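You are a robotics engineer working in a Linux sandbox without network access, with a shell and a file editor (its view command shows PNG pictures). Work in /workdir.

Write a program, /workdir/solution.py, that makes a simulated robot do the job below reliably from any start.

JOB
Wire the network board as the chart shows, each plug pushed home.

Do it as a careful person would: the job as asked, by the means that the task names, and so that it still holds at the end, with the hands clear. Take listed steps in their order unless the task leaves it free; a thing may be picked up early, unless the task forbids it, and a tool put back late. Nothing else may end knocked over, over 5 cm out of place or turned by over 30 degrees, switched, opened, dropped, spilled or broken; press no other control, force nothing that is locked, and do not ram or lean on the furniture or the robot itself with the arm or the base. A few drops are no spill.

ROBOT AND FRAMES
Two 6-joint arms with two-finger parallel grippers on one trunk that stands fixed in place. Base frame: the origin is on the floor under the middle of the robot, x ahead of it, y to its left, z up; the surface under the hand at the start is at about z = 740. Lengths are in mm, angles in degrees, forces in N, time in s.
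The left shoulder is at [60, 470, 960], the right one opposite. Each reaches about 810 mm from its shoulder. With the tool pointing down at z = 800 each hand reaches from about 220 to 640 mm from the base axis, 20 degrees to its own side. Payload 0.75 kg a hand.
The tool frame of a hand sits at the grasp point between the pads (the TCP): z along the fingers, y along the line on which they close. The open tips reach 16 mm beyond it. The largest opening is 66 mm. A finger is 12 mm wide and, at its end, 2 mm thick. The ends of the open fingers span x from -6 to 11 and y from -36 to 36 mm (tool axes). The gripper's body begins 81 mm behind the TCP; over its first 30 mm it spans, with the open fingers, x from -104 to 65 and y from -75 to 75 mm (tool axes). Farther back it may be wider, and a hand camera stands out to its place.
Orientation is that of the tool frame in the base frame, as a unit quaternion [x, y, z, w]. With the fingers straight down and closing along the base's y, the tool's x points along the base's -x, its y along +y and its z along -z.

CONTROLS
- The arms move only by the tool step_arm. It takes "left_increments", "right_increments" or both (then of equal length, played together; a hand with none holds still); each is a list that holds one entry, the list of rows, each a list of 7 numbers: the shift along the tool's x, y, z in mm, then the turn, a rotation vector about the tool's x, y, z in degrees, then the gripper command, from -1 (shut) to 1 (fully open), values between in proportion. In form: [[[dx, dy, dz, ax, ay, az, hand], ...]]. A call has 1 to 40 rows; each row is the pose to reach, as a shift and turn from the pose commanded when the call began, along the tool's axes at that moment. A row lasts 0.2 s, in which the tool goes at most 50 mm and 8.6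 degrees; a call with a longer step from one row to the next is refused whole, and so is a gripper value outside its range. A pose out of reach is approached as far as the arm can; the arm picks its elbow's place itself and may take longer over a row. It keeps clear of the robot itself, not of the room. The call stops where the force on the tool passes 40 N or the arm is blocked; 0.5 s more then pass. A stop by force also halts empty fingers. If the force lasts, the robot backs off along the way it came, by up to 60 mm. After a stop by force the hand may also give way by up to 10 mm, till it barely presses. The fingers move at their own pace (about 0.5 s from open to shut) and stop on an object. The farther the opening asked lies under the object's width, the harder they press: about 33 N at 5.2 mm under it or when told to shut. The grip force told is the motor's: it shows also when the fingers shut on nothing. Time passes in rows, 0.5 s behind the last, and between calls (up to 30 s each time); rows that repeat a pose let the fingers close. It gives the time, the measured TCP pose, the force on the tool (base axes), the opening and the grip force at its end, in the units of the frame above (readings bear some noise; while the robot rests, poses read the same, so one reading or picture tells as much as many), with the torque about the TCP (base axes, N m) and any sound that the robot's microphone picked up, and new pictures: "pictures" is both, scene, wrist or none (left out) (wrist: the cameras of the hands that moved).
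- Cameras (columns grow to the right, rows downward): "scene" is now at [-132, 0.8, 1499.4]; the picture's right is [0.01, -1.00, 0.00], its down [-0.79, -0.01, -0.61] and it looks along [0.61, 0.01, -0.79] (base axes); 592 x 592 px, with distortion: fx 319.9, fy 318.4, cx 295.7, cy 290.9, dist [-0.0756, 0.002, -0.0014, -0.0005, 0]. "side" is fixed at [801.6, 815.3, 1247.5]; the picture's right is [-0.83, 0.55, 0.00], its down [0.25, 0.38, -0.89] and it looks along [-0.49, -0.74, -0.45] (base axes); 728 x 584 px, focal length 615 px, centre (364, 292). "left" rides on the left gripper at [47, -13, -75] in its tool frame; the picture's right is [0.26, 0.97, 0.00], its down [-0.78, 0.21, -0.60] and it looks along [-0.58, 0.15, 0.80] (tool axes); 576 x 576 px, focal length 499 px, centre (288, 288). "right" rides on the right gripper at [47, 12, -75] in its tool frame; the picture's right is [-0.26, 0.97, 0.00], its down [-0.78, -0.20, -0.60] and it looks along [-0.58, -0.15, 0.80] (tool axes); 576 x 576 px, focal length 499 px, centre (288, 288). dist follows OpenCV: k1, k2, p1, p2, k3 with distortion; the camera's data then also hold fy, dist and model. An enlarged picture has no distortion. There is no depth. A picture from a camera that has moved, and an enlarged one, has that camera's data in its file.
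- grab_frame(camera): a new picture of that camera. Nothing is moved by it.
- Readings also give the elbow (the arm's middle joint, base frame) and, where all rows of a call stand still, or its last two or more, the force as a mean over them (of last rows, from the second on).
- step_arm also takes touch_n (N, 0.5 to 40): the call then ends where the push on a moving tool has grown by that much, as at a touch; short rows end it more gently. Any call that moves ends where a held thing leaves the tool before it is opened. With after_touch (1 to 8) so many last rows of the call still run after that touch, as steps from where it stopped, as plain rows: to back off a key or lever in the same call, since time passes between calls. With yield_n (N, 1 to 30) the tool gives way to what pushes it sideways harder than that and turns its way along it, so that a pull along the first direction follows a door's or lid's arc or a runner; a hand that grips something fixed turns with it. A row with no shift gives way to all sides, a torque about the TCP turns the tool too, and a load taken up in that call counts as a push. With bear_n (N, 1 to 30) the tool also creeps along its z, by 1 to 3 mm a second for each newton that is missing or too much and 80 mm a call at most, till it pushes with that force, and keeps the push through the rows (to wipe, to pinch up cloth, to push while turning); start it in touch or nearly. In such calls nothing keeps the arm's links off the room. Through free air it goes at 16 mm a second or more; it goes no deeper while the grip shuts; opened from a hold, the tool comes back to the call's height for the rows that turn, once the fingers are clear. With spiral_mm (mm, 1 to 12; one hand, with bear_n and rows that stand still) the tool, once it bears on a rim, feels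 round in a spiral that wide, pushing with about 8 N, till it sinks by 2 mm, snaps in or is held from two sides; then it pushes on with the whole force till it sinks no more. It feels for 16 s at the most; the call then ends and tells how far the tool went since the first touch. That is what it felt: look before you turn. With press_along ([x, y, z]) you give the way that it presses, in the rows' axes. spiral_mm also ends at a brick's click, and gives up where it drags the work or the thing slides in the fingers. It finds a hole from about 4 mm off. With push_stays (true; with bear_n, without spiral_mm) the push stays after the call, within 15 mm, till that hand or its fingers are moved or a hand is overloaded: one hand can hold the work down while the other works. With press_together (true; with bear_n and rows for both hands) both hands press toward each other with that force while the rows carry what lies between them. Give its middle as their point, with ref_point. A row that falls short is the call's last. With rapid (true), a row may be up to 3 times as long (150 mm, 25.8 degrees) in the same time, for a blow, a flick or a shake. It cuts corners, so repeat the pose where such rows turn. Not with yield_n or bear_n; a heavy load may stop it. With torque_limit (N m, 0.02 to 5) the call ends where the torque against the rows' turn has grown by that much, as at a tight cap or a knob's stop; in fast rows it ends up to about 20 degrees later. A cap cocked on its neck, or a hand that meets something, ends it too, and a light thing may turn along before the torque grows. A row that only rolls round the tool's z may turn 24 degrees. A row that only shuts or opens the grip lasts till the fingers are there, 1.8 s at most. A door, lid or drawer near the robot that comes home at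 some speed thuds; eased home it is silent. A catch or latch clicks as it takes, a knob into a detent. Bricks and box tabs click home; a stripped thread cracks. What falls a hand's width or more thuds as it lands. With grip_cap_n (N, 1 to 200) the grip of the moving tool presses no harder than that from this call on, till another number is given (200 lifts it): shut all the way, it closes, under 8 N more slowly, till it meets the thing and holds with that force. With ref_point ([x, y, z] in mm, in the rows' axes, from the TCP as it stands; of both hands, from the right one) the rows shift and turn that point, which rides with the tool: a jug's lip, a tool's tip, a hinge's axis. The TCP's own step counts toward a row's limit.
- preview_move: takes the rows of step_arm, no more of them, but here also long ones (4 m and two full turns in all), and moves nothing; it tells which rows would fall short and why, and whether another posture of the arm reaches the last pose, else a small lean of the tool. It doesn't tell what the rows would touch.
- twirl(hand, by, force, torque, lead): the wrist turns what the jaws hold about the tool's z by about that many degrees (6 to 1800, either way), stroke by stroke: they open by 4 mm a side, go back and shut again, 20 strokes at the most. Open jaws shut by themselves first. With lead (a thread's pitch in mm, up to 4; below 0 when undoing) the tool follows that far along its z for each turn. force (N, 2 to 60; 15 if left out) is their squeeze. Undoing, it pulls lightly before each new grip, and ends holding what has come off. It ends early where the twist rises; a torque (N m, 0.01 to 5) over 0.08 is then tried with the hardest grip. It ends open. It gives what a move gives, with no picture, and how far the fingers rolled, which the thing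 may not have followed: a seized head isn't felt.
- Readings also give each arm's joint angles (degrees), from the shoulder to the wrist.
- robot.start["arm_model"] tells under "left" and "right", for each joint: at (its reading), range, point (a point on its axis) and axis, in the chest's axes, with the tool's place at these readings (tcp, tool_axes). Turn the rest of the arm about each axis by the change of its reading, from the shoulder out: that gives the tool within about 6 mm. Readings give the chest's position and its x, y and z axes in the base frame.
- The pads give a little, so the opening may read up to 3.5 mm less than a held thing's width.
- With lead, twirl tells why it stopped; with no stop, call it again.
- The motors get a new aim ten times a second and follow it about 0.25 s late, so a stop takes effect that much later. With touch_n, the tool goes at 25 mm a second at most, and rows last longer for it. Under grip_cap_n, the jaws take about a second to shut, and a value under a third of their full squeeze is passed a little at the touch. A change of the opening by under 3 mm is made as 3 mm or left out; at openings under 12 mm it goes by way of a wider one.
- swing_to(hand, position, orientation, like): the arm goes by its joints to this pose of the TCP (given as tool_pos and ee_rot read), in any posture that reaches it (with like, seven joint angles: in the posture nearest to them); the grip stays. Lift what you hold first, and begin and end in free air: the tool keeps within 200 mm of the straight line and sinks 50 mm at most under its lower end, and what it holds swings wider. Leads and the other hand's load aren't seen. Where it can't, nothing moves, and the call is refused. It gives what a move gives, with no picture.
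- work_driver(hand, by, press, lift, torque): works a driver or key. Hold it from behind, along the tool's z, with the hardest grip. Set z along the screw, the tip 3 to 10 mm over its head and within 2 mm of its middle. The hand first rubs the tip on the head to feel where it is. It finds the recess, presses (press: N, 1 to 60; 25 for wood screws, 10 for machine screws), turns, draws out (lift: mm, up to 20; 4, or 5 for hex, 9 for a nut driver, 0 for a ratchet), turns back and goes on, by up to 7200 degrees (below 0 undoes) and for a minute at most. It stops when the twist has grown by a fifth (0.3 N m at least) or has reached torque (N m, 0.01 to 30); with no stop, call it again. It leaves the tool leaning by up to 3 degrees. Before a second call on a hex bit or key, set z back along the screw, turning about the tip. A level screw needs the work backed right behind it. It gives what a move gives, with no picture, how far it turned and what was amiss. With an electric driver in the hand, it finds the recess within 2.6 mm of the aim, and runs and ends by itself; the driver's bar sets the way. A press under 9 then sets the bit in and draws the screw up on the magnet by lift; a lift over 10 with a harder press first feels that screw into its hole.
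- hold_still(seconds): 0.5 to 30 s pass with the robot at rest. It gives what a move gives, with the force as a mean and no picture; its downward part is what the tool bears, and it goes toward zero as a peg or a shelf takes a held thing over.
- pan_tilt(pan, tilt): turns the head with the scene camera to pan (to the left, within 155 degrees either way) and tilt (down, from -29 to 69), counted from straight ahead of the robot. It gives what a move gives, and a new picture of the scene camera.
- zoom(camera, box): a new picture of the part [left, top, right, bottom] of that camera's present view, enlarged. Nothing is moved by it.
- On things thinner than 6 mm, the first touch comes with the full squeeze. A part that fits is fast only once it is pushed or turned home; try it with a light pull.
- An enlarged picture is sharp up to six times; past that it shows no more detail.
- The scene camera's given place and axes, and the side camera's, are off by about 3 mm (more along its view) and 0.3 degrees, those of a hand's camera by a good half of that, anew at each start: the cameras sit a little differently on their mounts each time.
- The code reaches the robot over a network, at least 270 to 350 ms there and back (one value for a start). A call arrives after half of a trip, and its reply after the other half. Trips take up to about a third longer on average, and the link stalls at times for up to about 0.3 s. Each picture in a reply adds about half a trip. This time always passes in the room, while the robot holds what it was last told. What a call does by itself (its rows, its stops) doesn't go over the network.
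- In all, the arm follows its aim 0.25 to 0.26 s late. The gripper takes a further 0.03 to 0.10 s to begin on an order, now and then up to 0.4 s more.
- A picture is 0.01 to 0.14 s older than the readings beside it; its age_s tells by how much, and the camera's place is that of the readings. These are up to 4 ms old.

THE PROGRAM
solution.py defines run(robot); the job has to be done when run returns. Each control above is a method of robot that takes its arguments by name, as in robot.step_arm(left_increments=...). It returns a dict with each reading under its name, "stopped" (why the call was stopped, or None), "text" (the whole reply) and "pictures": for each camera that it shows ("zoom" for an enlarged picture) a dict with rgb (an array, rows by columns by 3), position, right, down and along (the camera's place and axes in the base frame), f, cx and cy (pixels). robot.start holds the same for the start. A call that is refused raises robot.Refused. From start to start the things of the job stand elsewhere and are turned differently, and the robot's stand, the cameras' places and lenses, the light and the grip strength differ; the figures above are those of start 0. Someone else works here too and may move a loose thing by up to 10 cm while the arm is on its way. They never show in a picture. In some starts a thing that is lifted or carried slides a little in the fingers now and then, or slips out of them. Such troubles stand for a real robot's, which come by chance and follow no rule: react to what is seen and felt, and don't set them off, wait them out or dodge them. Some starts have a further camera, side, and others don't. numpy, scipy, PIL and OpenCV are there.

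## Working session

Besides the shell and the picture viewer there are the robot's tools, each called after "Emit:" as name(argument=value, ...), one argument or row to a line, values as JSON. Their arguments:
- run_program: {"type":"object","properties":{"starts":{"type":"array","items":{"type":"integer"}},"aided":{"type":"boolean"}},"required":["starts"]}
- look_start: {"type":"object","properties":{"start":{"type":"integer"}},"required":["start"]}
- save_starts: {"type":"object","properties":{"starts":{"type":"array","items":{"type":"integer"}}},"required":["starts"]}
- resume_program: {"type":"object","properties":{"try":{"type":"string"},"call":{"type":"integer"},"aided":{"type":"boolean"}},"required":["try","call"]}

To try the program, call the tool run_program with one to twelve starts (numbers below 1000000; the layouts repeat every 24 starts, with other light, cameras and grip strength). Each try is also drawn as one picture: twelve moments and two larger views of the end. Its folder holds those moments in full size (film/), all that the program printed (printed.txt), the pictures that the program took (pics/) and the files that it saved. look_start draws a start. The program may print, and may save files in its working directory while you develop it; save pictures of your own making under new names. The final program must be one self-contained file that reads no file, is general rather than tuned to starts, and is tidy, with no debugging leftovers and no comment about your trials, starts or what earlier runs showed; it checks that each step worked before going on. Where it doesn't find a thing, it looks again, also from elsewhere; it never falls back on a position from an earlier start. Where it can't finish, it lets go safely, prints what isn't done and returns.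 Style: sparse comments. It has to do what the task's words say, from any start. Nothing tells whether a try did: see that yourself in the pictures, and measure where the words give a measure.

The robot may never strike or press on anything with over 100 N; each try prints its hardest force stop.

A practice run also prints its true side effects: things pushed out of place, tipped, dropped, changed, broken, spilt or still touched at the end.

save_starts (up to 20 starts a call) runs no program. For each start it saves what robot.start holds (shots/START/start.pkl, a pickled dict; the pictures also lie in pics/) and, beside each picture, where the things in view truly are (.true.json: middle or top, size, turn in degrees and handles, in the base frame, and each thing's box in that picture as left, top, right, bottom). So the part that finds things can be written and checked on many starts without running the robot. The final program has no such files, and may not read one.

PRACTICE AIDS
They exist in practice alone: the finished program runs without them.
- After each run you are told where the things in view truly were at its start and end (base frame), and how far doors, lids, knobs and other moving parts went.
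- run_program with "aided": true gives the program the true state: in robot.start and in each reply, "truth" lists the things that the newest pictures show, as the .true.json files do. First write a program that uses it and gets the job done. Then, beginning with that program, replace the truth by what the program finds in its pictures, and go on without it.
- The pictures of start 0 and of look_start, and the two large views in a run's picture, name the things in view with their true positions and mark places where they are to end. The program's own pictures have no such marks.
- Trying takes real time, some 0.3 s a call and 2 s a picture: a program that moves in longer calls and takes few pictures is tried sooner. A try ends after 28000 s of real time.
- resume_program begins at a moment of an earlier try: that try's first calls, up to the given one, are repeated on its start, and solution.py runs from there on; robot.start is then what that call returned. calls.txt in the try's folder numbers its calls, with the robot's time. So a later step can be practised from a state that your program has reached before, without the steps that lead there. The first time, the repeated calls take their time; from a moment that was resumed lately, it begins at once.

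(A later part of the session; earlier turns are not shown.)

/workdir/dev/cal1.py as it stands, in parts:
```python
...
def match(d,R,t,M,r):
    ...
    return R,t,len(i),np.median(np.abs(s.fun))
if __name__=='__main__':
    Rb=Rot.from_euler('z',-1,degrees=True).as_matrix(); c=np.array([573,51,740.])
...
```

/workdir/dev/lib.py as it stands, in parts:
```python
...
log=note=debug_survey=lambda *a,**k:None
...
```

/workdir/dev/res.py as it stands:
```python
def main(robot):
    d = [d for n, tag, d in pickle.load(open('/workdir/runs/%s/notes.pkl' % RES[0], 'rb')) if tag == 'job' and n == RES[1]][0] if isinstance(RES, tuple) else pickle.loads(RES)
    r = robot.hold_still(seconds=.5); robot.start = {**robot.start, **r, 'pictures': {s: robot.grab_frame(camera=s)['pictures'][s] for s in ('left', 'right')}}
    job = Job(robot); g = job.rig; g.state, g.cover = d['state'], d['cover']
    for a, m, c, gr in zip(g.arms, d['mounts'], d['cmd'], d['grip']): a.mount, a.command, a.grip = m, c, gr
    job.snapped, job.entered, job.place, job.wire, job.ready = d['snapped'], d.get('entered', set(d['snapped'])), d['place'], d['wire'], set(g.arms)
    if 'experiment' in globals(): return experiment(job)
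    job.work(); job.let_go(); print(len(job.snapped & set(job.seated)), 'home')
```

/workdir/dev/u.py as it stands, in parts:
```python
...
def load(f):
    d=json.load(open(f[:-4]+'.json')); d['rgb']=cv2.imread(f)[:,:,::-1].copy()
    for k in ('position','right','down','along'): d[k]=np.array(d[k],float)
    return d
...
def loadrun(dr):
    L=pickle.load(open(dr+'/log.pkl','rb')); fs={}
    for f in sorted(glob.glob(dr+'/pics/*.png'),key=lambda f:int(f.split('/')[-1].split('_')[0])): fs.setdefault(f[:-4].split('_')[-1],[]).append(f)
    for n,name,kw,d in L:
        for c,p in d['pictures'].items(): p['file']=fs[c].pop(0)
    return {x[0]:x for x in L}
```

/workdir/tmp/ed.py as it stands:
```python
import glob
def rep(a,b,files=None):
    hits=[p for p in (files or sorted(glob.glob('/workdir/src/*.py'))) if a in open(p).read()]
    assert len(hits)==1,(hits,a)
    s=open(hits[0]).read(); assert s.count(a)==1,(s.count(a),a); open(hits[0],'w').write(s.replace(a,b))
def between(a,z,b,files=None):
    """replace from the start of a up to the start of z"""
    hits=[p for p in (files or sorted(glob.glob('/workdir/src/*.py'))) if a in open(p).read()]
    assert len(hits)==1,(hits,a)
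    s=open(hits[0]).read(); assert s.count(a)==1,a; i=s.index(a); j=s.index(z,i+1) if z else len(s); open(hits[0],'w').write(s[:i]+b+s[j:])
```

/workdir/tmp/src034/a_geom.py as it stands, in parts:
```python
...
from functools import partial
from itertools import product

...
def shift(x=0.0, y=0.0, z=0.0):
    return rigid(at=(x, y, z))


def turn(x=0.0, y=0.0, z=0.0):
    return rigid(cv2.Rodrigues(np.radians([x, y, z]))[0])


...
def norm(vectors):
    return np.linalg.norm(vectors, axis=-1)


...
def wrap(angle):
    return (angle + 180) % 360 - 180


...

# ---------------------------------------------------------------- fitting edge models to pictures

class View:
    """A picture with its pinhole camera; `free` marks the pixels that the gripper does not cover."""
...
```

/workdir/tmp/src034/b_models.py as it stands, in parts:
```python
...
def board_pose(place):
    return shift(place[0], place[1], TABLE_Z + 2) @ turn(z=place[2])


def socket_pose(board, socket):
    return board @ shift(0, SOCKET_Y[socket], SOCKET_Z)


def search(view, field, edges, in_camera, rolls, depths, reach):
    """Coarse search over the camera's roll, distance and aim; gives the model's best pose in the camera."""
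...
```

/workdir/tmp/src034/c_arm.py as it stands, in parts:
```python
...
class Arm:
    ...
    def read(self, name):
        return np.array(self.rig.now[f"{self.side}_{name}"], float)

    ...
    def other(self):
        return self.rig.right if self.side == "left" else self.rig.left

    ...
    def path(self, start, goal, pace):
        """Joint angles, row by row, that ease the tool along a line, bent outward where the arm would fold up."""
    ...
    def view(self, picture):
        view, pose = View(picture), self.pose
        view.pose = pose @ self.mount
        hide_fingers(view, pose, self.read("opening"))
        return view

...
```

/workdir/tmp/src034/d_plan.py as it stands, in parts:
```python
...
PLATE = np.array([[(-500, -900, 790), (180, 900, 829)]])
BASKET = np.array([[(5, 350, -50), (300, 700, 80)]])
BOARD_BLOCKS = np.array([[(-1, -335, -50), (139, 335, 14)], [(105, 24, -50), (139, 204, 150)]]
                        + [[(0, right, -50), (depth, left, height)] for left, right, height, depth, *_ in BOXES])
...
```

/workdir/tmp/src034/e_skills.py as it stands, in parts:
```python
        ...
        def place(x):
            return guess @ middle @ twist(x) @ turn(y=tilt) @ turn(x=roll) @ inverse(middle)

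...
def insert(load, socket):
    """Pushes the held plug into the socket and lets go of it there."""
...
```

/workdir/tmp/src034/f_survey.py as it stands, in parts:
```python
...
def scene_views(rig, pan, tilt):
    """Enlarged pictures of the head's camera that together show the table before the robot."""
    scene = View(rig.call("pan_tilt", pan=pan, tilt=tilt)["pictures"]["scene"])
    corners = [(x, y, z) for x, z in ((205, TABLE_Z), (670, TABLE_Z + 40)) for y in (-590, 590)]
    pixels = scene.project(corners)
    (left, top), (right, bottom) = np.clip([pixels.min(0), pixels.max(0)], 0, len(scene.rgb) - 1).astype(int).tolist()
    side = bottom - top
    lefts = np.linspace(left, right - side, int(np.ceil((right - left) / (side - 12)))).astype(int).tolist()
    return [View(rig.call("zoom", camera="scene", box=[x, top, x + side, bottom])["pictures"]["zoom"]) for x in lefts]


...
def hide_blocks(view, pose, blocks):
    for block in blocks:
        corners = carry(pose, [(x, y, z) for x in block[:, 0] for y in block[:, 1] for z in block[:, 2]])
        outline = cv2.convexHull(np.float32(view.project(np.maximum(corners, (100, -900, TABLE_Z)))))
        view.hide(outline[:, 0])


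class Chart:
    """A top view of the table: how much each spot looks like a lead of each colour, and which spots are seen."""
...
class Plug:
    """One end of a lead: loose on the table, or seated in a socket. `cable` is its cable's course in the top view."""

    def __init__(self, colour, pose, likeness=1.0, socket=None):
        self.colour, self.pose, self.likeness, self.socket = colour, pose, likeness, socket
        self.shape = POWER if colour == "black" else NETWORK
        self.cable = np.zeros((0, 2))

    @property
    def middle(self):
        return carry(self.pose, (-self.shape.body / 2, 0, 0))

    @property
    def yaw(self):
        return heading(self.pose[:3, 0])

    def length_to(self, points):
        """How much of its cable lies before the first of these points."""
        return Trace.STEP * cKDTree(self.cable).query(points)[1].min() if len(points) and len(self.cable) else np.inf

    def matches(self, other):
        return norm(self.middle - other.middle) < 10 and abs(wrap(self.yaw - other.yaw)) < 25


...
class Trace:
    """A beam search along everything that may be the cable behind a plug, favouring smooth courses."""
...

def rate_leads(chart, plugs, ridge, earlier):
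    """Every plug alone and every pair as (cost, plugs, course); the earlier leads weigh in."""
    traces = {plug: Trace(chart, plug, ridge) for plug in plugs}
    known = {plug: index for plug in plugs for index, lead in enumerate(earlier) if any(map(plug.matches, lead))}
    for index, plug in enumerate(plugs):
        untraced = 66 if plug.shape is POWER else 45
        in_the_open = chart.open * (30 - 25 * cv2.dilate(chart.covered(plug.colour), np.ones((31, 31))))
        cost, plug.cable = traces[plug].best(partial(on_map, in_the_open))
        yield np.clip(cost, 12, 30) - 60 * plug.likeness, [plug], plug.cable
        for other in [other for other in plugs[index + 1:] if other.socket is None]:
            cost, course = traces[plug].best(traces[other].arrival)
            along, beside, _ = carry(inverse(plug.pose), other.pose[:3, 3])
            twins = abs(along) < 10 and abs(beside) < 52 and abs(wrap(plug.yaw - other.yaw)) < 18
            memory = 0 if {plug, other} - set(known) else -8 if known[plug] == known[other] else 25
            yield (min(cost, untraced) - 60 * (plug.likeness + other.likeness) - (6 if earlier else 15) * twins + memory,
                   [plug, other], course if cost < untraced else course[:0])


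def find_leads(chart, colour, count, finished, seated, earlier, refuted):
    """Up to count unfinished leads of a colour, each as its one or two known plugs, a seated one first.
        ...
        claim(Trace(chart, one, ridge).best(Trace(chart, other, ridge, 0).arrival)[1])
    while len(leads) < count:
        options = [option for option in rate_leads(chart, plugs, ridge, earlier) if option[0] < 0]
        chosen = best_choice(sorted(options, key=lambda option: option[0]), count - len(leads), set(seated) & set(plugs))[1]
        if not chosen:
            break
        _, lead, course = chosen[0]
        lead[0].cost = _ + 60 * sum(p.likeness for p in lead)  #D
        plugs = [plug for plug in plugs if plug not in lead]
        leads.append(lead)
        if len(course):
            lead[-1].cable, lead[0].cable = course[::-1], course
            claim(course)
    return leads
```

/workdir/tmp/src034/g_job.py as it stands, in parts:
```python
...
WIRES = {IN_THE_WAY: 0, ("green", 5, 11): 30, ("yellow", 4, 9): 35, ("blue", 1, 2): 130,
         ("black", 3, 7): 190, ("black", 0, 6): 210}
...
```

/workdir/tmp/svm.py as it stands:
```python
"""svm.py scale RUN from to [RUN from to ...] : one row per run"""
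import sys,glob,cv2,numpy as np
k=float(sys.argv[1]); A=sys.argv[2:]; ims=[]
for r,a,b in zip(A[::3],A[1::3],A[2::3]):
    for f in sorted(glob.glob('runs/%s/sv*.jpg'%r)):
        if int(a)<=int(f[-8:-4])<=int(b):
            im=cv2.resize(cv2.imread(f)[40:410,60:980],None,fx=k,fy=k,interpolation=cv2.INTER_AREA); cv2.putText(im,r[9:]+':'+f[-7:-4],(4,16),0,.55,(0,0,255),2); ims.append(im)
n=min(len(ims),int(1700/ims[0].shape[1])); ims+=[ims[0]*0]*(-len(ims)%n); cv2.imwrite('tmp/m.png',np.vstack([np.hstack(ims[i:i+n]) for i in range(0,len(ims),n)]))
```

```bash
cd /workdir; cat > tmp/p24.py <<'E'
from ed import *
rep('''    """One end of a lead: loose on the table, or seated in a socket. `cable` is its cable's course in the top view."""
''','''    """One end of a lead: loose on the table, or seated in a socket. `cable` is its cable's course in the top view;
    `trust` grows with each survey that finds it with the same mate."""
''')
rep('''        self.cable = np.zeros((0, 2))
''','''        self.cable, self.trust = np.zeros((0, 2)), 20
''')
rep('''        return norm(self.middle - other.middle) < 10 and abs(wrap(self.yaw - other.yaw)) < 25
''','''        if self.socket is not None and self.socket == other.socket:
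            return True
        return norm(self.middle - other.middle) < 10 and abs(wrap(self.yaw - other.yaw)) < 25
''')
rep('''def rate_leads(chart, plugs, ridge, earlier):
    """Every plug alone and every pair as (cost, plugs, course); the earlier leads weigh in."""
    traces = {plug: Trace(chart, plug, ridge) for plug in plugs}
    known = {plug: index for plug in plugs for index, lead in enumerate(earlier) if any(map(plug.matches, lead))}
''','''def recall(plugs, earlier):
    """The earlier lead of each plug that has stayed in its place."""
    return {plug: lead for plug in plugs for lead in earlier if any(map(plug.matches, lead))}


def rate_leads(chart, plugs, ridge, earlier):
    """Every plug alone and every pair as (cost, plugs, course); pairs that were found earlier resist being parted."""
    traces, known = {plug: Trace(chart, plug, ridge) for plug in plugs}, recall(plugs, earlier)
    bond = Counter({plug: known[plug][0].trust for plug, mate in permutations(known, 2) if known[plug] is known[mate]})
''')
rep('''        yield np.clip(cost, 12, 30) - 60 * plug.likeness, [plug], plug.cable
''','''        yield np.clip(cost, 12, 30) - 60 * plug.likeness + bond[plug] / 2, [plug], plug.cable
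''')
rep('''            memory = 0 if {plug, other} - set(known) else -8 if known[plug] == known[other] else 25
''','''            memory = max(bond[plug], bond[other])
            if plug in known and other in known:
                memory = -8 if known[plug] is known[other] else max(25, memory)
''')
rep('''        plugs = [plug for plug in plugs if plug not in lead]
        leads.append(lead)
''','''        plugs = [plug for plug in plugs if plug not in lead]
        leads.append(lead)
        known = list(recall(lead, earlier).values())
        if len(known) == 2 and known[0] is known[1]:
            lead[0].trust = min(known[0][0].trust + 10, 70)
''')
E
PYTHONPATH=tmp python tmp/p24.py; head -22 src/a_geom.py
cat > tmp/rp.py <<'E'
"""rp.py RUN... : replay the black pairing over a run's surveys"""
import sys,re; sys.path.insert(0,'dev')
from lib import *
def replay(R,a=0,b=9999,verbose=True):
    L=loadrun('runs/'+R); notes=[(n,d) for n,t,d in pickle.load(open('runs/%s/notes.pkl'%R,'rb')) if t=='job']
    lines=open('runs/%s/log.txt'%R).read().split('\n'); earlier=[]; out=[]
    for i,(n,d) in enumerate(notes):
        if not a<=n<=b: continue
        k=max(c for c in L if c<=n and L[c][1]=='pan_tilt'); V=[]
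        while L.get(k+1,[0,0])[1]=='zoom': k+=1; V.append(View(load(L[k][3]['pictures']['zoom']['file'])))
        board=board_pose(d['state'][12:])
        for v in V:
            v.pose=shift(*d['state'][12:14]-d['place'][:2])@v.pose
            for pose,blocks in ((shift(5),PLATE),(board,BOARD_BLOCKS),(board@shift(25),BASKET)): hide_blocks(v,pose,blocks)
        C=Chart(V); nxt=notes[i+1][0] if i+1<len(notes) else 9999
        part=[l for l in lines if re.match(r'\[\d+ ',l) and n<=int(l[1:].split()[0])<nxt]
        old=[l for l in part if ' survey ' in l][0]; sock=eval(re.search(r'survey (\[.*?\])',old).group(1))
        wires=[[Plug('black',socket_pose(board,s),socket=s) for s in w[1:] if s in sock] for w in WIRES if w[0]=='black']
        fin,beg=[e for e in wires if len(e)==2],[e[0] for e in wires if len(e)==1]
        if len(fin)==3: break
        leads=find_leads(C,'black',3-len(fin),fin,beg,earlier,[])
        f=lambda l:' '.join('%d,%d'%(*p.middle[:2],) if p.socket is None else '#%d'%p.socket for p in l)
        was=[[('#'+t[1:]) if t[0]=='#' else np.array(t.split(',')[:2],float) for t in x.split()[2:]] for x in old.split('] ',3)[-1].split(' | ') if x.strip().startswith('bla')]
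        same=lambda p,t:(t=='#%s'%p.socket) if isinstance(t,str) else norm(p.middle[:2]-t)<12
        diff=[l for l in leads if not any(len(w)==len(l) and all(any(same(p,t) for t in w) for p in l) for w in was)]
        if verbose or diff: print(R[-3:],n,'DIFF' if diff else '',' | '.join('c%d t%d %s'%(l[0].cost,l[0].trust,f(l)) for l in leads),('\n      was '+old[old.index('bla'):]) if diff else '',flush=True)
        earlier=leads
        st=[l for l in part if '=====' in l]
        m=st and re.search(r'===== (\d+) (plug in|tow|pull).*?\[\s*(-?\d+)\.\s+(-?\d+)\.',st[0])
        if m and not any('SETBACK' in l for l in part):
            for p in [p for l in leads for p in l if p.socket is None and norm(p.pose[:2,3]-np.array(m.groups()[2:],float))<8]:
                if m.group(2)=='plug in': p.pose=socket_pose(board,int(m.group(1)))
                else:
                    r=np.array([l for l in part if 'rest at' in l][0].split('[')[-1][:-1].split(),float); p.pose=shift(*r[:3])@turn(z=r[3])
if __name__=='__main__':
    v=sys.argv[1]=='-v'
    for R in sys.argv[1+v:]: replay(R,verbose=v)
E
sed -i 's/^from itertools import product$/from itertools import permutations, product/' src/a_geom.py; time python tmp/rp.py -v 034_start235
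```

```text
"""Wires the network board: finds the leads, then plugs each end in under the hand cameras' guidance."""
from collections import Counter, namedtuple
from contextlib import suppress
from functools import partial
from itertools import product

import cv2
import numpy as np
from scipy import ndimage
from scipy.optimize import least_squares
from scipy.spatial import cKDTree
from scipy.spatial.transform import Rotation

TABLE_Z = 740.0


# ---------------------------------------------------------------- geometry

def rigid(axes=np.eye(3), at=(0, 0, 0)):
    pose = np.eye(4)
    pose[:3, :3], pose[:3, 3] = axes, at
    return pose
235 17  c-8 t20 323,-146 363,-145 | c-1 t20 249,-157 289,-162 | c-1 t20 407,-172 446,-182 
235 63  c-7 t30 323,-145 364,-146 | c0 t30 289,-162 249,-157 | c15 t30 457,-493 408,-177 
235 113  c-8 t40 363,-145 323,-144 | c1 t40 249,-157 289,-162 | c19 t40 #10 457,-494 
235 213  c-7 t50 324,-145 363,-145 | c0 t50 250,-157 290,-162 | c21 t50 #10 459,-495 
235 259  c0 t60 250,-157 290,-162 | c-7 t60 324,-145 362,-150 | c20 t60 #10 459,-495 
235 320  c-7 t70 323,-145 362,-147 | c0 t70 249,-156 289,-161 | c20 t70 #10 458,-494 
235 412  c-7 t70 322,-145 363,-145 | c1 t70 249,-157 289,-163 | c21 t70 #10 458,-496 
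235 457  c-8 t70 322,-145 363,-145 | c0 t70 289,-162 249,-157 | c21 t70 #10 458,-496 
235 553 DIFF c1 t70 250,-157 290,-161 | c7 t20 324,-145 360,-165 | c21 t70 #10 458,-495 
      was bla c2 250,-157,85 290,-161,85 | bla c19 #10 360,-165,85 | bla c48 324,-145,90 458,-495,-35
235 649 DIFF c1 t70 250,-157 290,-161 | c0 t30 324,-146 360,-166 | c21 t70 #10 457,-495 
      was bla c2 250,-157,85 290,-161,85 | bla c14 324,-146,90 457,-495,-35 | bla c12 #10 360,-166,85
235 699 DIFF c0 t70 250,-157 290,-162 | c0 t40 324,-145 361,-162 | c23 t70 #10 459,-496 
      was bla c0 250,-157,85 290,-162,85 | bla c13 324,-145,90 459,-496,-35 | bla c14 #10 361,-162,85
235 755 DIFF c27 t20 #7 235,-138 | c29 t70 #10 458,-495 | c5 t50 324,-146 361,-162 
      was bla c28 #7 235,-138,115 | bla c14 324,-146,90 458,-495,-35 | bla c18 #10 361,-162,85
235 805 DIFF c16 t30 #7 284,153 | c0 t60 324,-146 361,-163 | c20 t70 #10 458,-495 
      was bla c16 #7 284,153,95 | bla c13 324,-146,90 458,-495,-35 | bla c16 #10 361,-163,85
235 860 DIFF c25 t70 #10 458,-495 | c4 t70 323,-144 360,-166 
      was bla c12 323,-144,90 458,-495,-35 | bla c12 #10 360,-166,85
235 927 DIFF c93 t20 #10 326,-143 | c30 t20 #6 
      was bla c23 #10 321,-211,75 | bla c52 #6 326,-143,90
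235 968 DIFF c58 t30 #10 324,-142 | c66 t20 #6 369,-118 
      was bla c58 #6 324,-142,90 | bla c66 #10 369,-118,110
235 1017  c54 t20 #10 328,68 | c66 t20 #6 426,-123 
235 1069  c23 t30 #6 276,125 | c58 t30 #10 329,67 
235 1123  c46 t20 #10 304,74 
235 1132  c37 t30 #10 304,74 
235 1140 DIFF c35 t40 #10 304,74 
      was bla c50 #10 316,87,-145
235 1149 DIFF c37 t50 #10 304,74 
      was bla c33 #10 323,92,40
real	1m0.878s
user	1m11.921s
sys	0m1.394s
```

```bash
cd /workdir; export OMP_NUM_THREADS=1; (python tmp/rp.py 034_start218 034_start221 034_start222 034_start224 034_start225 034_start229 > tmp/rp1.txt 2>&1 &  python tmp/rp.py 034_start230 034_start232 034_start236 034_start237 034_start239 > tmp/rp2.txt 2>&1; wait); cat tmp/rp1.txt tmp/rp2.txt | cut -c1-200
```

```text
218 407 DIFF c-4 t70 313,-150 354,-151 | c13 t70 #10 439,-489 | c15 t20 264,-170 
      was bla c-4 313,-150,90 354,-151,90 | bla c14 #10 439,-489,-59 | bla c28 265,-170,80 223,-164,85
218 474 DIFF c-3 t70 314,-151 355,-152 | c16 t70 #10 441,-491 | c15 t20 264,-170 
      was bla c-3 314,-151,90 355,-152,90 | bla c16 #10 441,-491,-59 | bla c27 265,-169,80 223,-164,85
218 661 DIFF c-2 t70 314,-151 355,-155 | c18 t70 #10 438,-489 | c38 t20 263,-171 106,-410 
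      was bla c-2 314,-151,90 355,-155,95 | bla c18 #10 438,-489,-59 | bla c24 265,-170,80 224,-162,85
218 1293 DIFF c27 t70 #10 448,-484 | c30 t20 #6 
      was bla c27 #10 448,-484,-69 | bla c29 #6 216,-153,160
224 1129 DIFF c10 t70 #10 436,-478 | c19 t20 #6 
      was bla c11 #10 436,-478,25 | bla c19 #6 228,-115,150
229 887 DIFF c17 t70 #10 441,-490 | c30 t20 #6 
      was bla c24 #10 441,-490,-40 | bla c37 #6 218,-148,115
232 887 DIFF c12 t70 #10 445,-483 | c21 t20 #6 
      was bla c12 #10 445,-483,-45 | bla c25 #6 220,-101,110
237 851 DIFF c7 t70 #10 444,-483 | c19 t20 #6 
      was bla c8 #10 444,-483,-50 | bla c23 #6 193,-140,135
```

```bash
cd /workdir; python tmp/svm.py 0.6 034_start218 290 790
```

```text
(no output)
```

View /workdir/tmp/m.png

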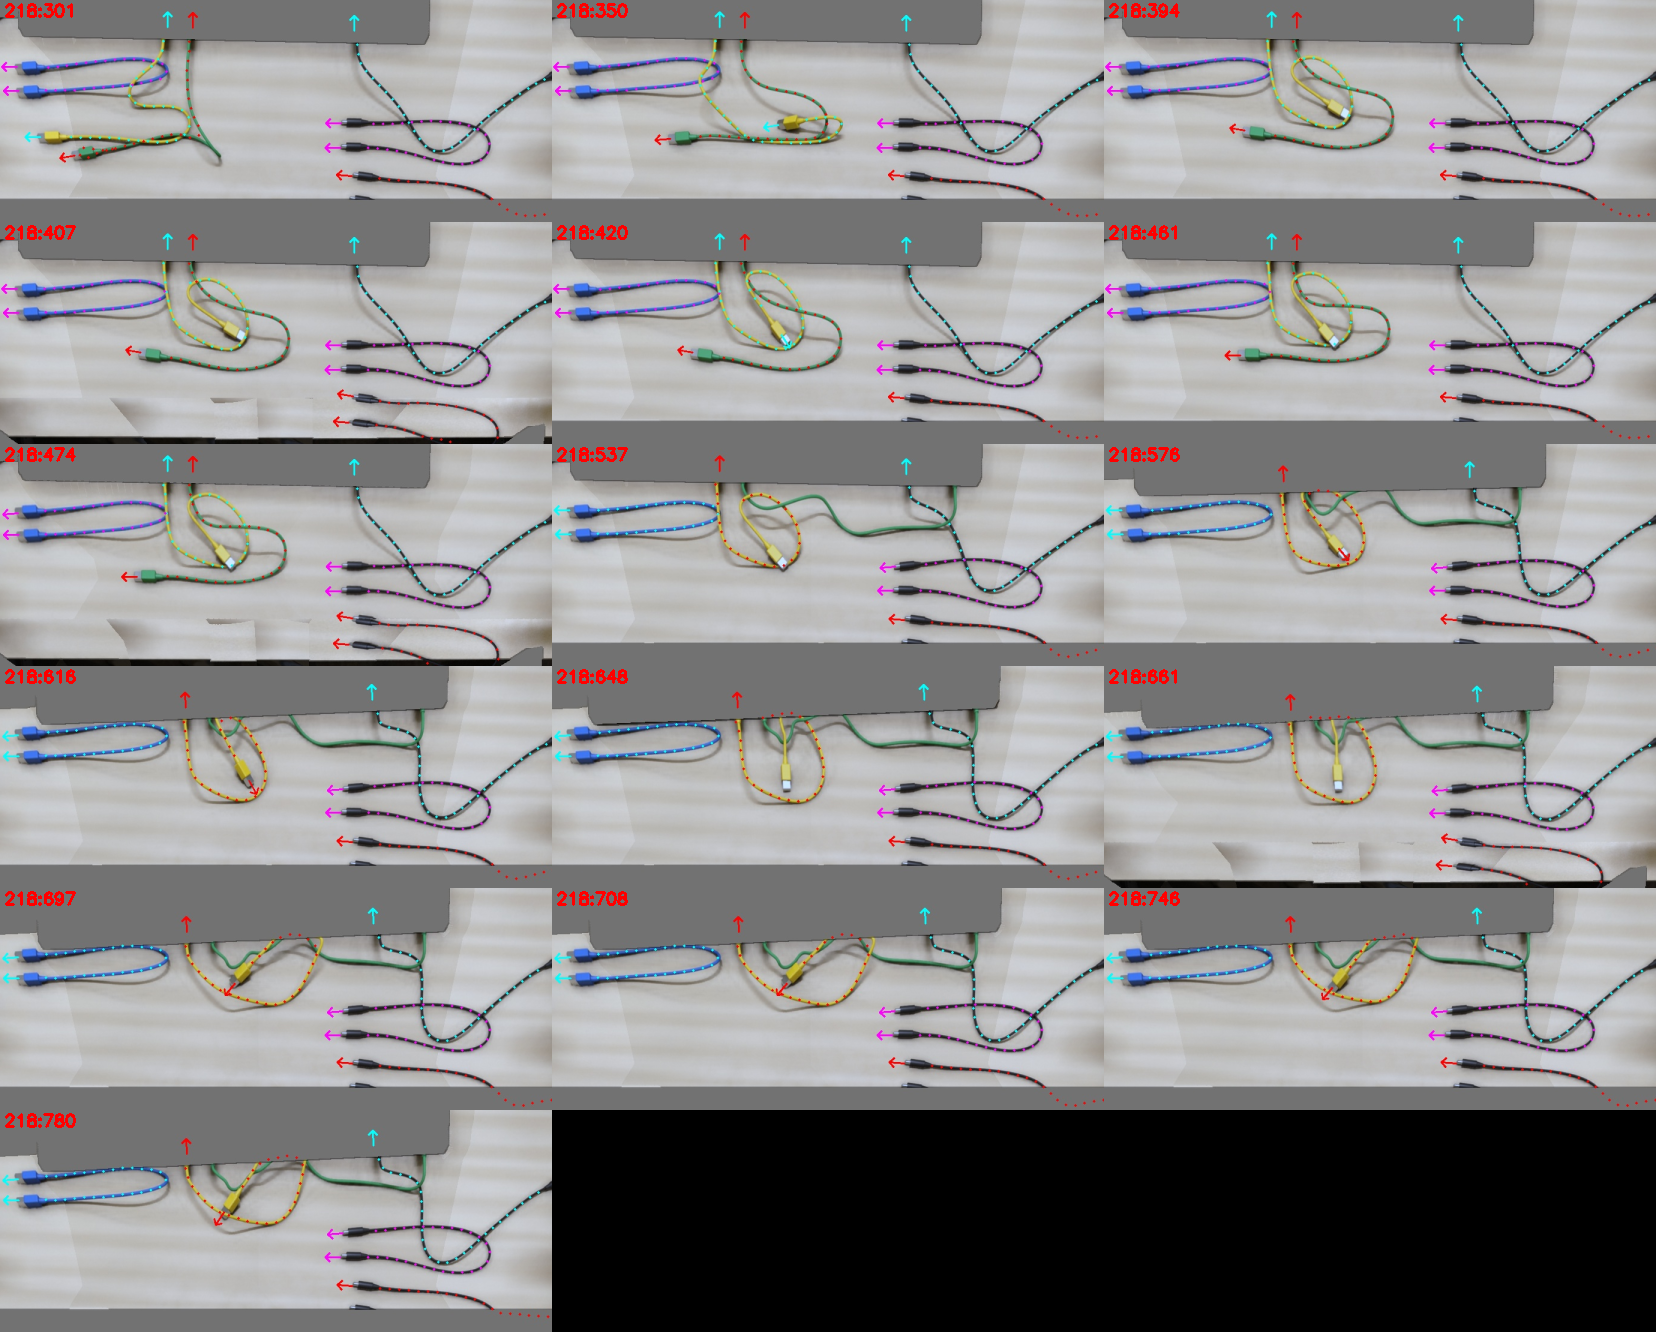

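```bash
cd /workdir; tmp/rg 034_start218 290 700 "=====|snag|SETBACK|rest at|draw to|free|rolled|nose|regrip|cable" 170; python - <<'E'
import cv2,numpy as np
fs=['sv0207','sv0301','sv0350','sv0394','sv0537','sv0648']
ims=[cv2.imread('runs/034_start218/%s.jpg'%f) for f in fs]
ims=[cv2.resize(i[60:370, 90:640],None,fx=1.35,fy=1.35) for i in ims]
cv2.imwrite('tmp/m.png',np.vstack([np.hstack(ims[:2]),np.hstack(ims[2:4]),np.hstack(ims[4:])]))
E
```

```text
[301] ===== 9 tow 75 0 [331 362 90.] ['left', 30, 0, 0, 'right']
[301] rest at [356 30 747 50 0 0.]
[350] ===== 9 plug in right 75.08 0 [353 52 100.] [9, 4, 'right', 30, 0]
[363] snag [-5.57 3.17 12.22] [11.1 14.3 -6.6] [359.59 5.5 847.58]
[364] SETBACK the lead has caught on something
[394] ===== 4 look 78 0 None None
[407] ===== 9 drag 81 0 None ['right']
[407] rest at [272 105 747 98.9 0 0 ]
[408] cable seen 0.3 24
[412] cable 0.0
[412] SETBACK the fingers missed the cable
[420] ===== 9 tow 75 1 [379 63 -145.] ['left', 30, 0, 0, 'right']
[420] rest at [332 -90 747 -30 0 0.]
[432] snag [-10.2 -16.13 19.44] [5.3 -0.1 -3.7] [385.85 61.18 808.83]
[433] SETBACK the lead has caught on something
[461] ===== 4 look 78 1 None None
[474] ===== 11 plug in right 82.25 0 [338 201 90.] [11, 5, 'right', 40, -24]
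[537] ===== 9 drag -2 1 None ['right']
[537] draw to [410.7 -73.4 750 75.8 0 0 ] 129 312
[538] cable seen 0.85 10
[543] cable 4.4
[545] snag [6.82 -8.77 7.82] [8.6 15.9 -7 ] [408.81 24.86 824.45]
[546] SETBACK the lead has caught on something
[576] ===== 9 drag -14 2 [393 54 -140.] ['right']
[576] draw to [402.4 -96.8 750 67.2 0 0 ] 169 312
[577] cable seen 0.74 10
[582] cable 3.1
[585] snag [10.55 -13.03 6.44] [7.8 16.1 -7.1] [410.13 5.5 825.71]
[586] SETBACK the lead has caught on something
[616] ===== 9 drag -14 3 [377 29 -150.] ['right']
[616] rest at [332 -90 747 -30 0 0.]
[617] cable seen 0.81 -4
[621] snag [-6.96 0.83 7.4 ] [12.3 15.9 -7.8] [411.65 53.78 786.88]
[622] SETBACK the lead has caught on something
[648] ===== 4 look -5 2 None None
[661] ===== 9 drag -2 4 None ['right']
[661] draw to [398.7 -151.6 750 72.8 0 0 ] 129 336
[662] cable seen 0.68 4
[667] cable 2.4
[697] ===== 9 pull 1.45 0 [408 42 140.] ['left', -15, 0, 'right']
[697] rest at [320 45 747 70 0 0.]
[700] SETBACK a pose was out of reach
```

View /workdir/tmp/m.png

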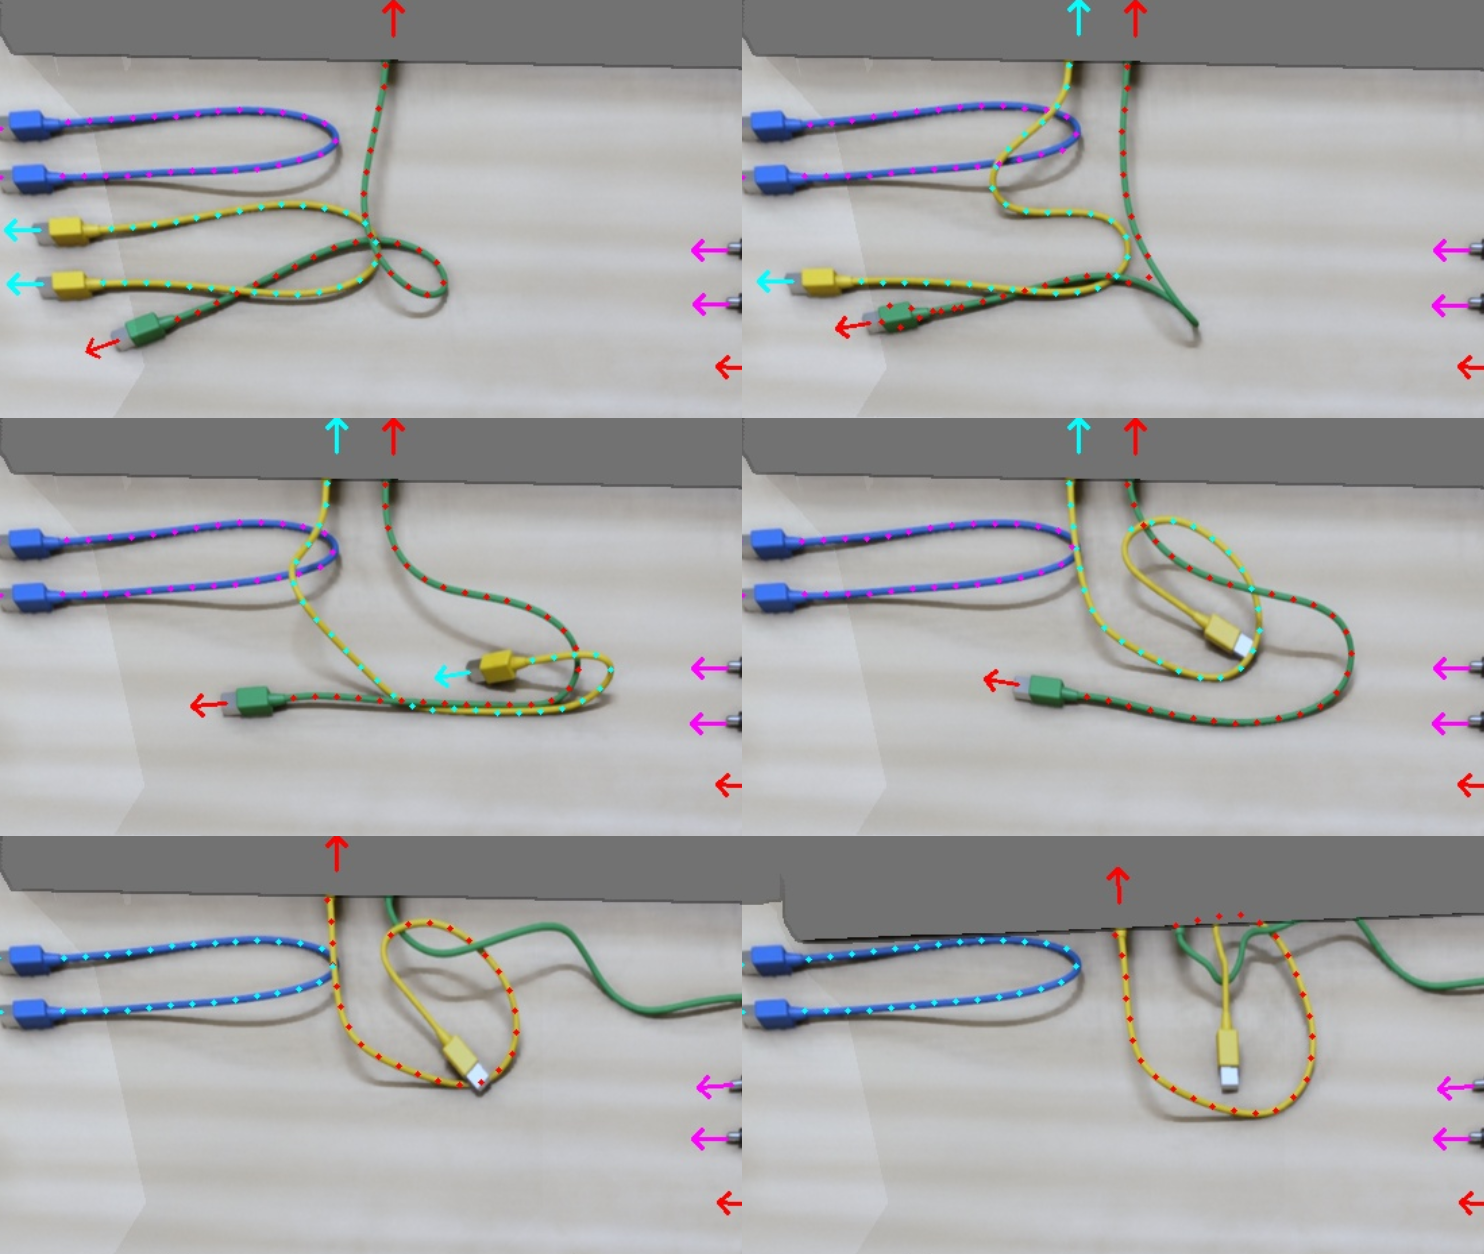

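```bash
cd /workdir; tmp/rg 034_start222 525 800 "=====|snag|SETBACK|rest at|draw to|free|rolled|nose|regrip|cable|board seen" 170; python - <<'E'
import cv2,numpy as np
fs=['sv0017','sv0530','sv0555','sv0581','sv0634','sv0684']
ims=[cv2.imread('runs/034_start222/%s.jpg'%f) for f in fs]
ims=[cv2.resize(i[40:370, 60:640],None,fx=1.25,fy=1.25) for i in ims]
cv2.imwrite('tmp/m.png',np.vstack([np.hstack(ims[:2]),np.hstack(ims[2:4]),np.hstack(ims[4:])]))
E
```

```text
[530] board seen [494.92 -22.07 1.09] 0.84 [497.87 -21.72 1.26]
[530] ===== 2 plug in left 134.77 0 [463 419 100.] [2, 1, 'left', 10, -24]
[537] snag [-1.12 11.65 3.87] [5.4 -6.3 -8 ] [442.19 392.57 802.9 ]
[538] SETBACK the lead has caught on something
[555] board seen [494.93 -22.08 1.08] 0.85 [497.87 -21.72 1.26]
[555] ===== 2 drag -14 0 [468 420 95.] ['left']
[555] draw to [349.1 375.1 750 -58.6 0 0 ] 249 224
[556] cable seen 0.64 3
[560] snag [-6.27 -13.98 9.85] [8.4 -1.4 -8.2] [456.6 195.6 780.57]
[561] SETBACK the lead has caught on something
[581] board seen [494.88 -22.1 1.11] 0.84 [497.87 -21.72 1.26]
[581] ===== 2 drag -14 1 [468 420 95.] ['left']
[581] draw to [349.1 375.1 750 -57.7 0 0 ] 233 232
[582] cable seen 0.71 2
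[586] snag [-6.7 -17.34 13.13] [7.9 -0.8 -10.1] [458.3 202.09 777.06]
[587] SETBACK the lead has caught on something
[607] board seen [493.37 -22.8 1.38] 0.84 [497.87 -21.72 1.26]
[607] ===== 2 drag -14 2 [471 420 90.] ['left']
[607] draw to [349.1 375.1 750 -58.5 0 0 ] 241 224
[608] cable seen 0.76 -5
[613] snag [-3.68 -14.87 11.35] [7.5 0 -10.4] [443.69 208.68 785.92]
[614] SETBACK the lead has caught on something
[634] board seen [491.82 -23.52 1.67] 0.84 [497.87 -21.72 1.26]
[634] ===== 2 drag -14 3 [470 419 90.] ['left']
[634] draw to [352.9 31.6 750 57.5 0 0 ] 233 224
[635] cable seen 0.83 -8
[641] cable 2.9
[642] snag [1.9 -12.68 14.55] [4 2.3 -8.7] [437.4 217.22 806.75]
[643] SETBACK the lead has caught on something
[644] snag [2.23 -12.48 15.05] [3.6 2.5 -9 ] [437.42 219.35 816.56]
[645] SETBACK the lead has caught on something
[663] board seen [490.69 -24.05 1.88] 0.83 [494.8 -23.83 1.86]
[671] ===== 2 drag -14 4 [470 418 90.] ['left']
[671] draw to [354.2 -8.4 750 73.7 0 0 ] 257 192
[672] cable seen 0.58 -24
[676] cable 0.0
[676] SETBACK the fingers missed the cable
[684] board seen [490.64 -24.07 1.9 ] 0.83 [494.8 -23.83 1.86]
[684] ===== 2 plug in left -6.2 1 [459 411 85.] [2, 1, 'left', 30, -24]
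[697] free False True [(458.0, 399.0, 855.0)]
[726] rolled 0.01 89.99 [0]
[728] nose 6.8 [-0.2 -0.3 0.6 -0.1 0.1 -0.1] [39.48 38.28 71.05 29.07 65.42 -81.35] [47.35 48.07 100.13 -26.04 -63.72 15.05]
[734] regrip 13.9 [-0.7 -0.1 0.4 0.3 0.2 0 ] [47.98 48.66 100.44 -24.92 -64.6 -75.69]
[796] board seen [490.7 -24.1 1.89] 0.83 [493.3 -23.8 1.88]
[796] ===== 1 plug in left -8 0 [440 390 55.] [1, 2, 'left', 30, 0]
```

View /workdir/tmp/m.png

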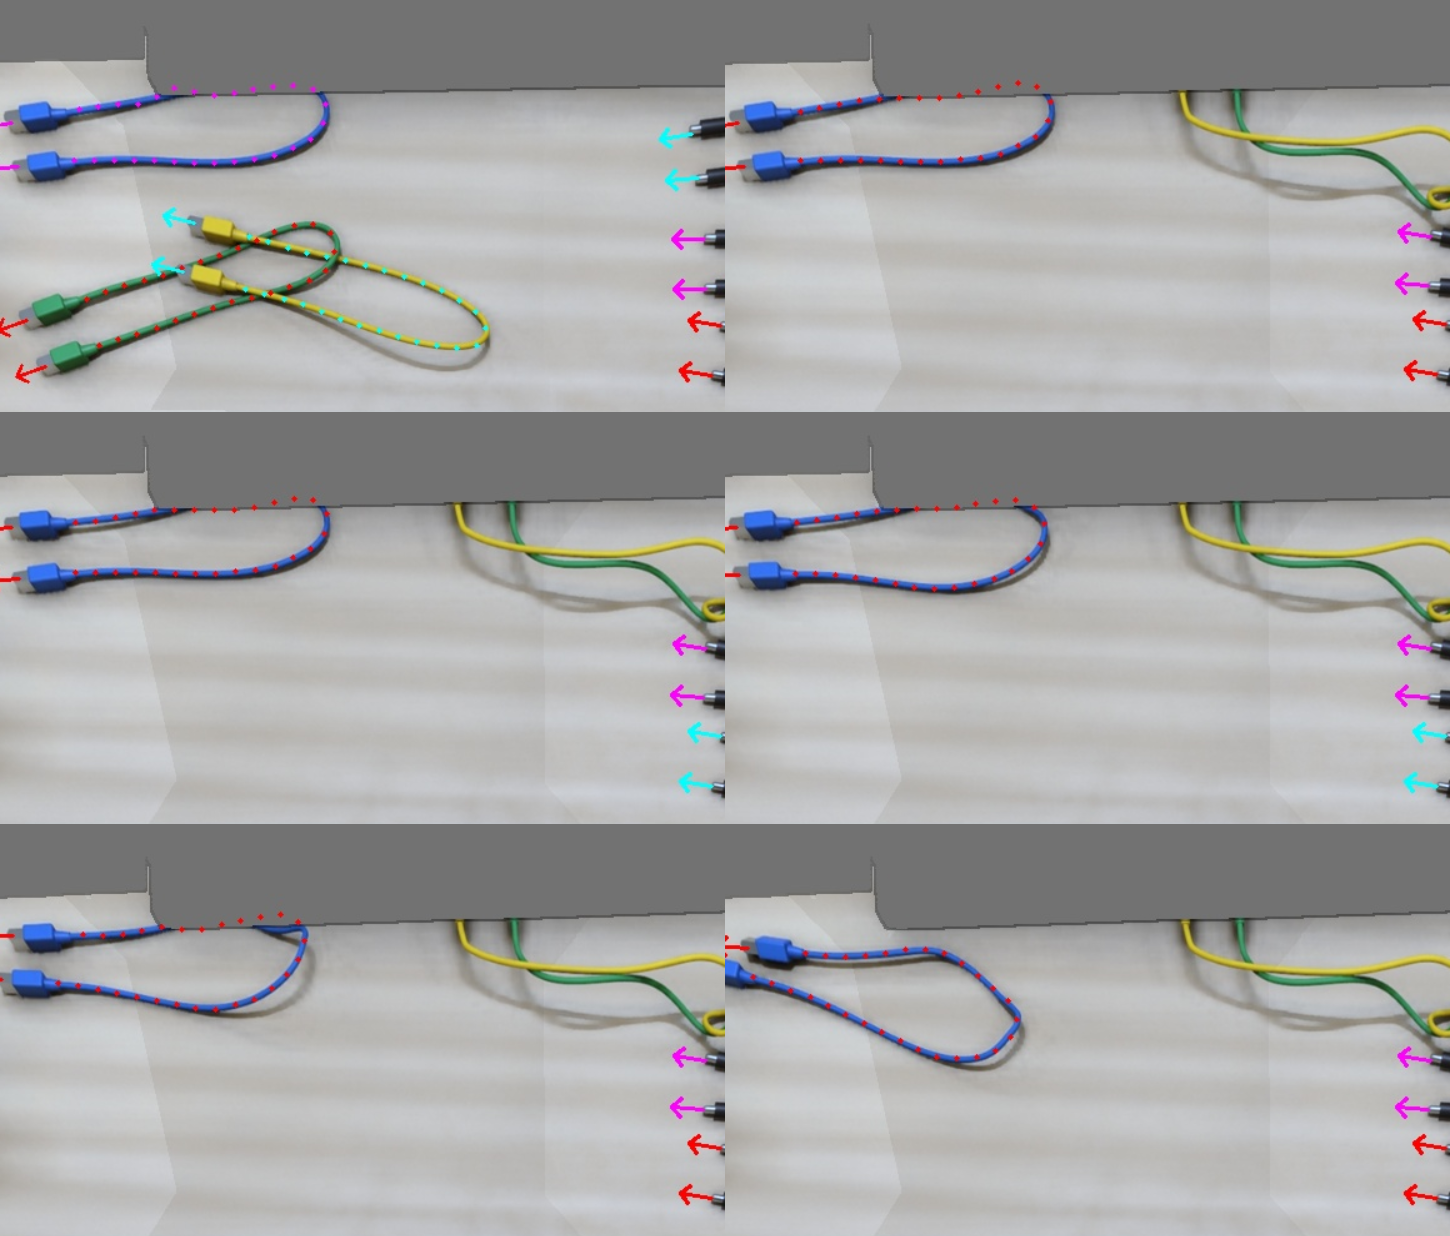

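```bash
cd /workdir; for r in runs/029_* runs/034_*; do echo ${r:5} $(grep -E "===== (8|6|7|3|0) (plug|tow|drag|pull)" $r/log.txt | sed -E 's/.*===== ([0-9]+) ([a-z]+).*[0-9] \[ *(-?[0-9]+)\. +(-?[0-9]+)\..*/\1\2(\3,\4)/; s/.*===== ([0-9]+) ([a-z]+).*None.*/\1\2/'); done
```

```text
029_start192 7plug(359,-142) 3tow(283,-94) 3plug(291,136) 6plug(263,-98) 0tow(218,-97) 0drag 0plug(363,-9) 8plug(456,-492)
029_start193 7plug(362,-142) 3pull(282,-103) 3plug(315,192) 6plug(269,-95) 0tow(214,-95) 0plug(374,120) 8plug(436,-505)
029_start195 7plug(362,-139) 3tow(316,-136) 3plug(342,147) 6plug(228,-221) 0tow(306,31) 0drag(312,40) 0pull(325,41) 0drag(327,43) 0tow(396,57) 0plug(381,66) 0plug(381,65) 0drag(398,62) 0plug(409,7) 8plug(437,-512)
029_start196 3tow(342,-170) 3plug(317,88) 7plug(431,-162) 7plug(454,-188) 6plug(278,-95) 0tow(233,-101) 0plug(370,68) 8plug(453,-508)
029_start199 3plug(320,-189) 7pull(416,-232) 7plug(408,-211) 6plug(268,-84) 0tow(227,-83) 0plug(339,77) 8plug(443,-512)
029_start202 7plug(361,-156) 3tow(325,-141) 3plug(318,176) 6plug(268,-134) 0tow(342,94) 0plug(258,177) 8plug(387,-316)
029_start203 7plug(361,-196) 3tow(245,-234) 7pull(360,-195) 7drag(373,-180) 3tow(324,-188) 3plug(365,84) 7plug(454,-249) 6plug(374,-108) 6plug(316,61) 0tow(377,-108) 0drag(386,-109) 0plug(359,65) 8plug(422,-507)
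029_start204 7plug(314,-183) 3tow(256,-183) 3plug(294,162) 6plug(185,-38) 0pull(186,-128) 0plug(307,184) 8plug(458,-496)
029_start207 8tow(388,-164) 7plug(354,-135) 3tow(286,-106) 3plug(305,161) 6plug(294,-231) 0tow(207,-179) 0plug(257,183) 8plug(442,-475)
029_start209 7plug(359,-138) 3tow(312,-126) 3plug(299,137) 6plug(287,-95) 0tow(234,-82) 0plug(296,134) 8plug(458,-498)
029_start210 7plug(363,-134) 3tow(325,-130) 3plug(328,131) 6plug(252,-37) 0tow(215,-90) 0plug(301,166) 8plug(387,-290)
029_start214 3tow(375,-134) 7plug(459,-129) 3plug(324,164) 6plug(357,89) 0tow(283,17) 0plug(304,166) 8plug(436,-492)
034_start218 7plug(356,-145) 3tow(296,-86) 3plug(333,135) 6plug(265,-157) 0tow(205,-149) 0plug(346,92) 8plug(453,-497)
034_start221 7plug(358,-136) 3tow(290,-115) 3plug(306,160) 6plug(274,-66) 0tow(230,-76) 0plug(295,164) 8plug(456,-481)
034_start222 3tow(328,-134) 3plug(352,98) 7plug(369,-150) 7pull(370,-154) 7plug(331,-173) 6plug(295,-148) 0tow(229,-115) 0plug(357,44) 8plug(461,-490)
034_start224 7plug(362,-125) 3tow(280,-77) 3plug(340,109) 6plug(280,-119) 0tow(218,-109) 0plug(360,110) 8plug(447,-473)
034_start225 7plug(366,-136) 3tow(300,-108) 3plug(364,120) 6plug(276,-112) 0tow(230,-119) 0plug(372,94) 8plug(439,-505)
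034_start229 7plug(362,-132) 3tow(321,-132) 3plug(295,164) 6plug(272,-163) 0tow(213,-137) 0plug(296,166) 8plug(450,-498)
034_start230 7plug(392,-126) 3tow(346,-73) 3plug(311,150) 0tow(268,-116) 6plug(319,-98) 0plug(308,163) 8plug(386,-188)
034_start232 3tow(322,-136) 7plug(397,-135) 3plug(309,161) 6plug(273,-101) 0tow(216,-90) 0plug(297,168) 8plug(453,-490)
034_start235 7plug(291,-150) 3tow(230,-127) 3plug(283,165) 6plug(468,-502) 0tow(326,-131) 0drag(324,-130) 0tow(434,-115) 0plug(278,136) 8tow(296,66) 8plug(301,81) 8tow(306,80) 8plug(332,100)
034_start236 7plug(363,-119) 3tow(304,-88) 3plug(360,122) 6plug(290,-46) 0tow(236,-20) 0plug(351,94) 8plug(434,-509)
034_start237 7plug(311,-182) 3plug(271,-178) 6plug(254,-40) 0tow(185,-132) 0plug(322,190) 8plug(452,-491)
034_start239 3tow(354,-158) 3plug(365,113) 7plug(389,-128) 6plug(315,-125) 0tow(230,-209) 0plug(358,124) 8plug(419,-492)
```

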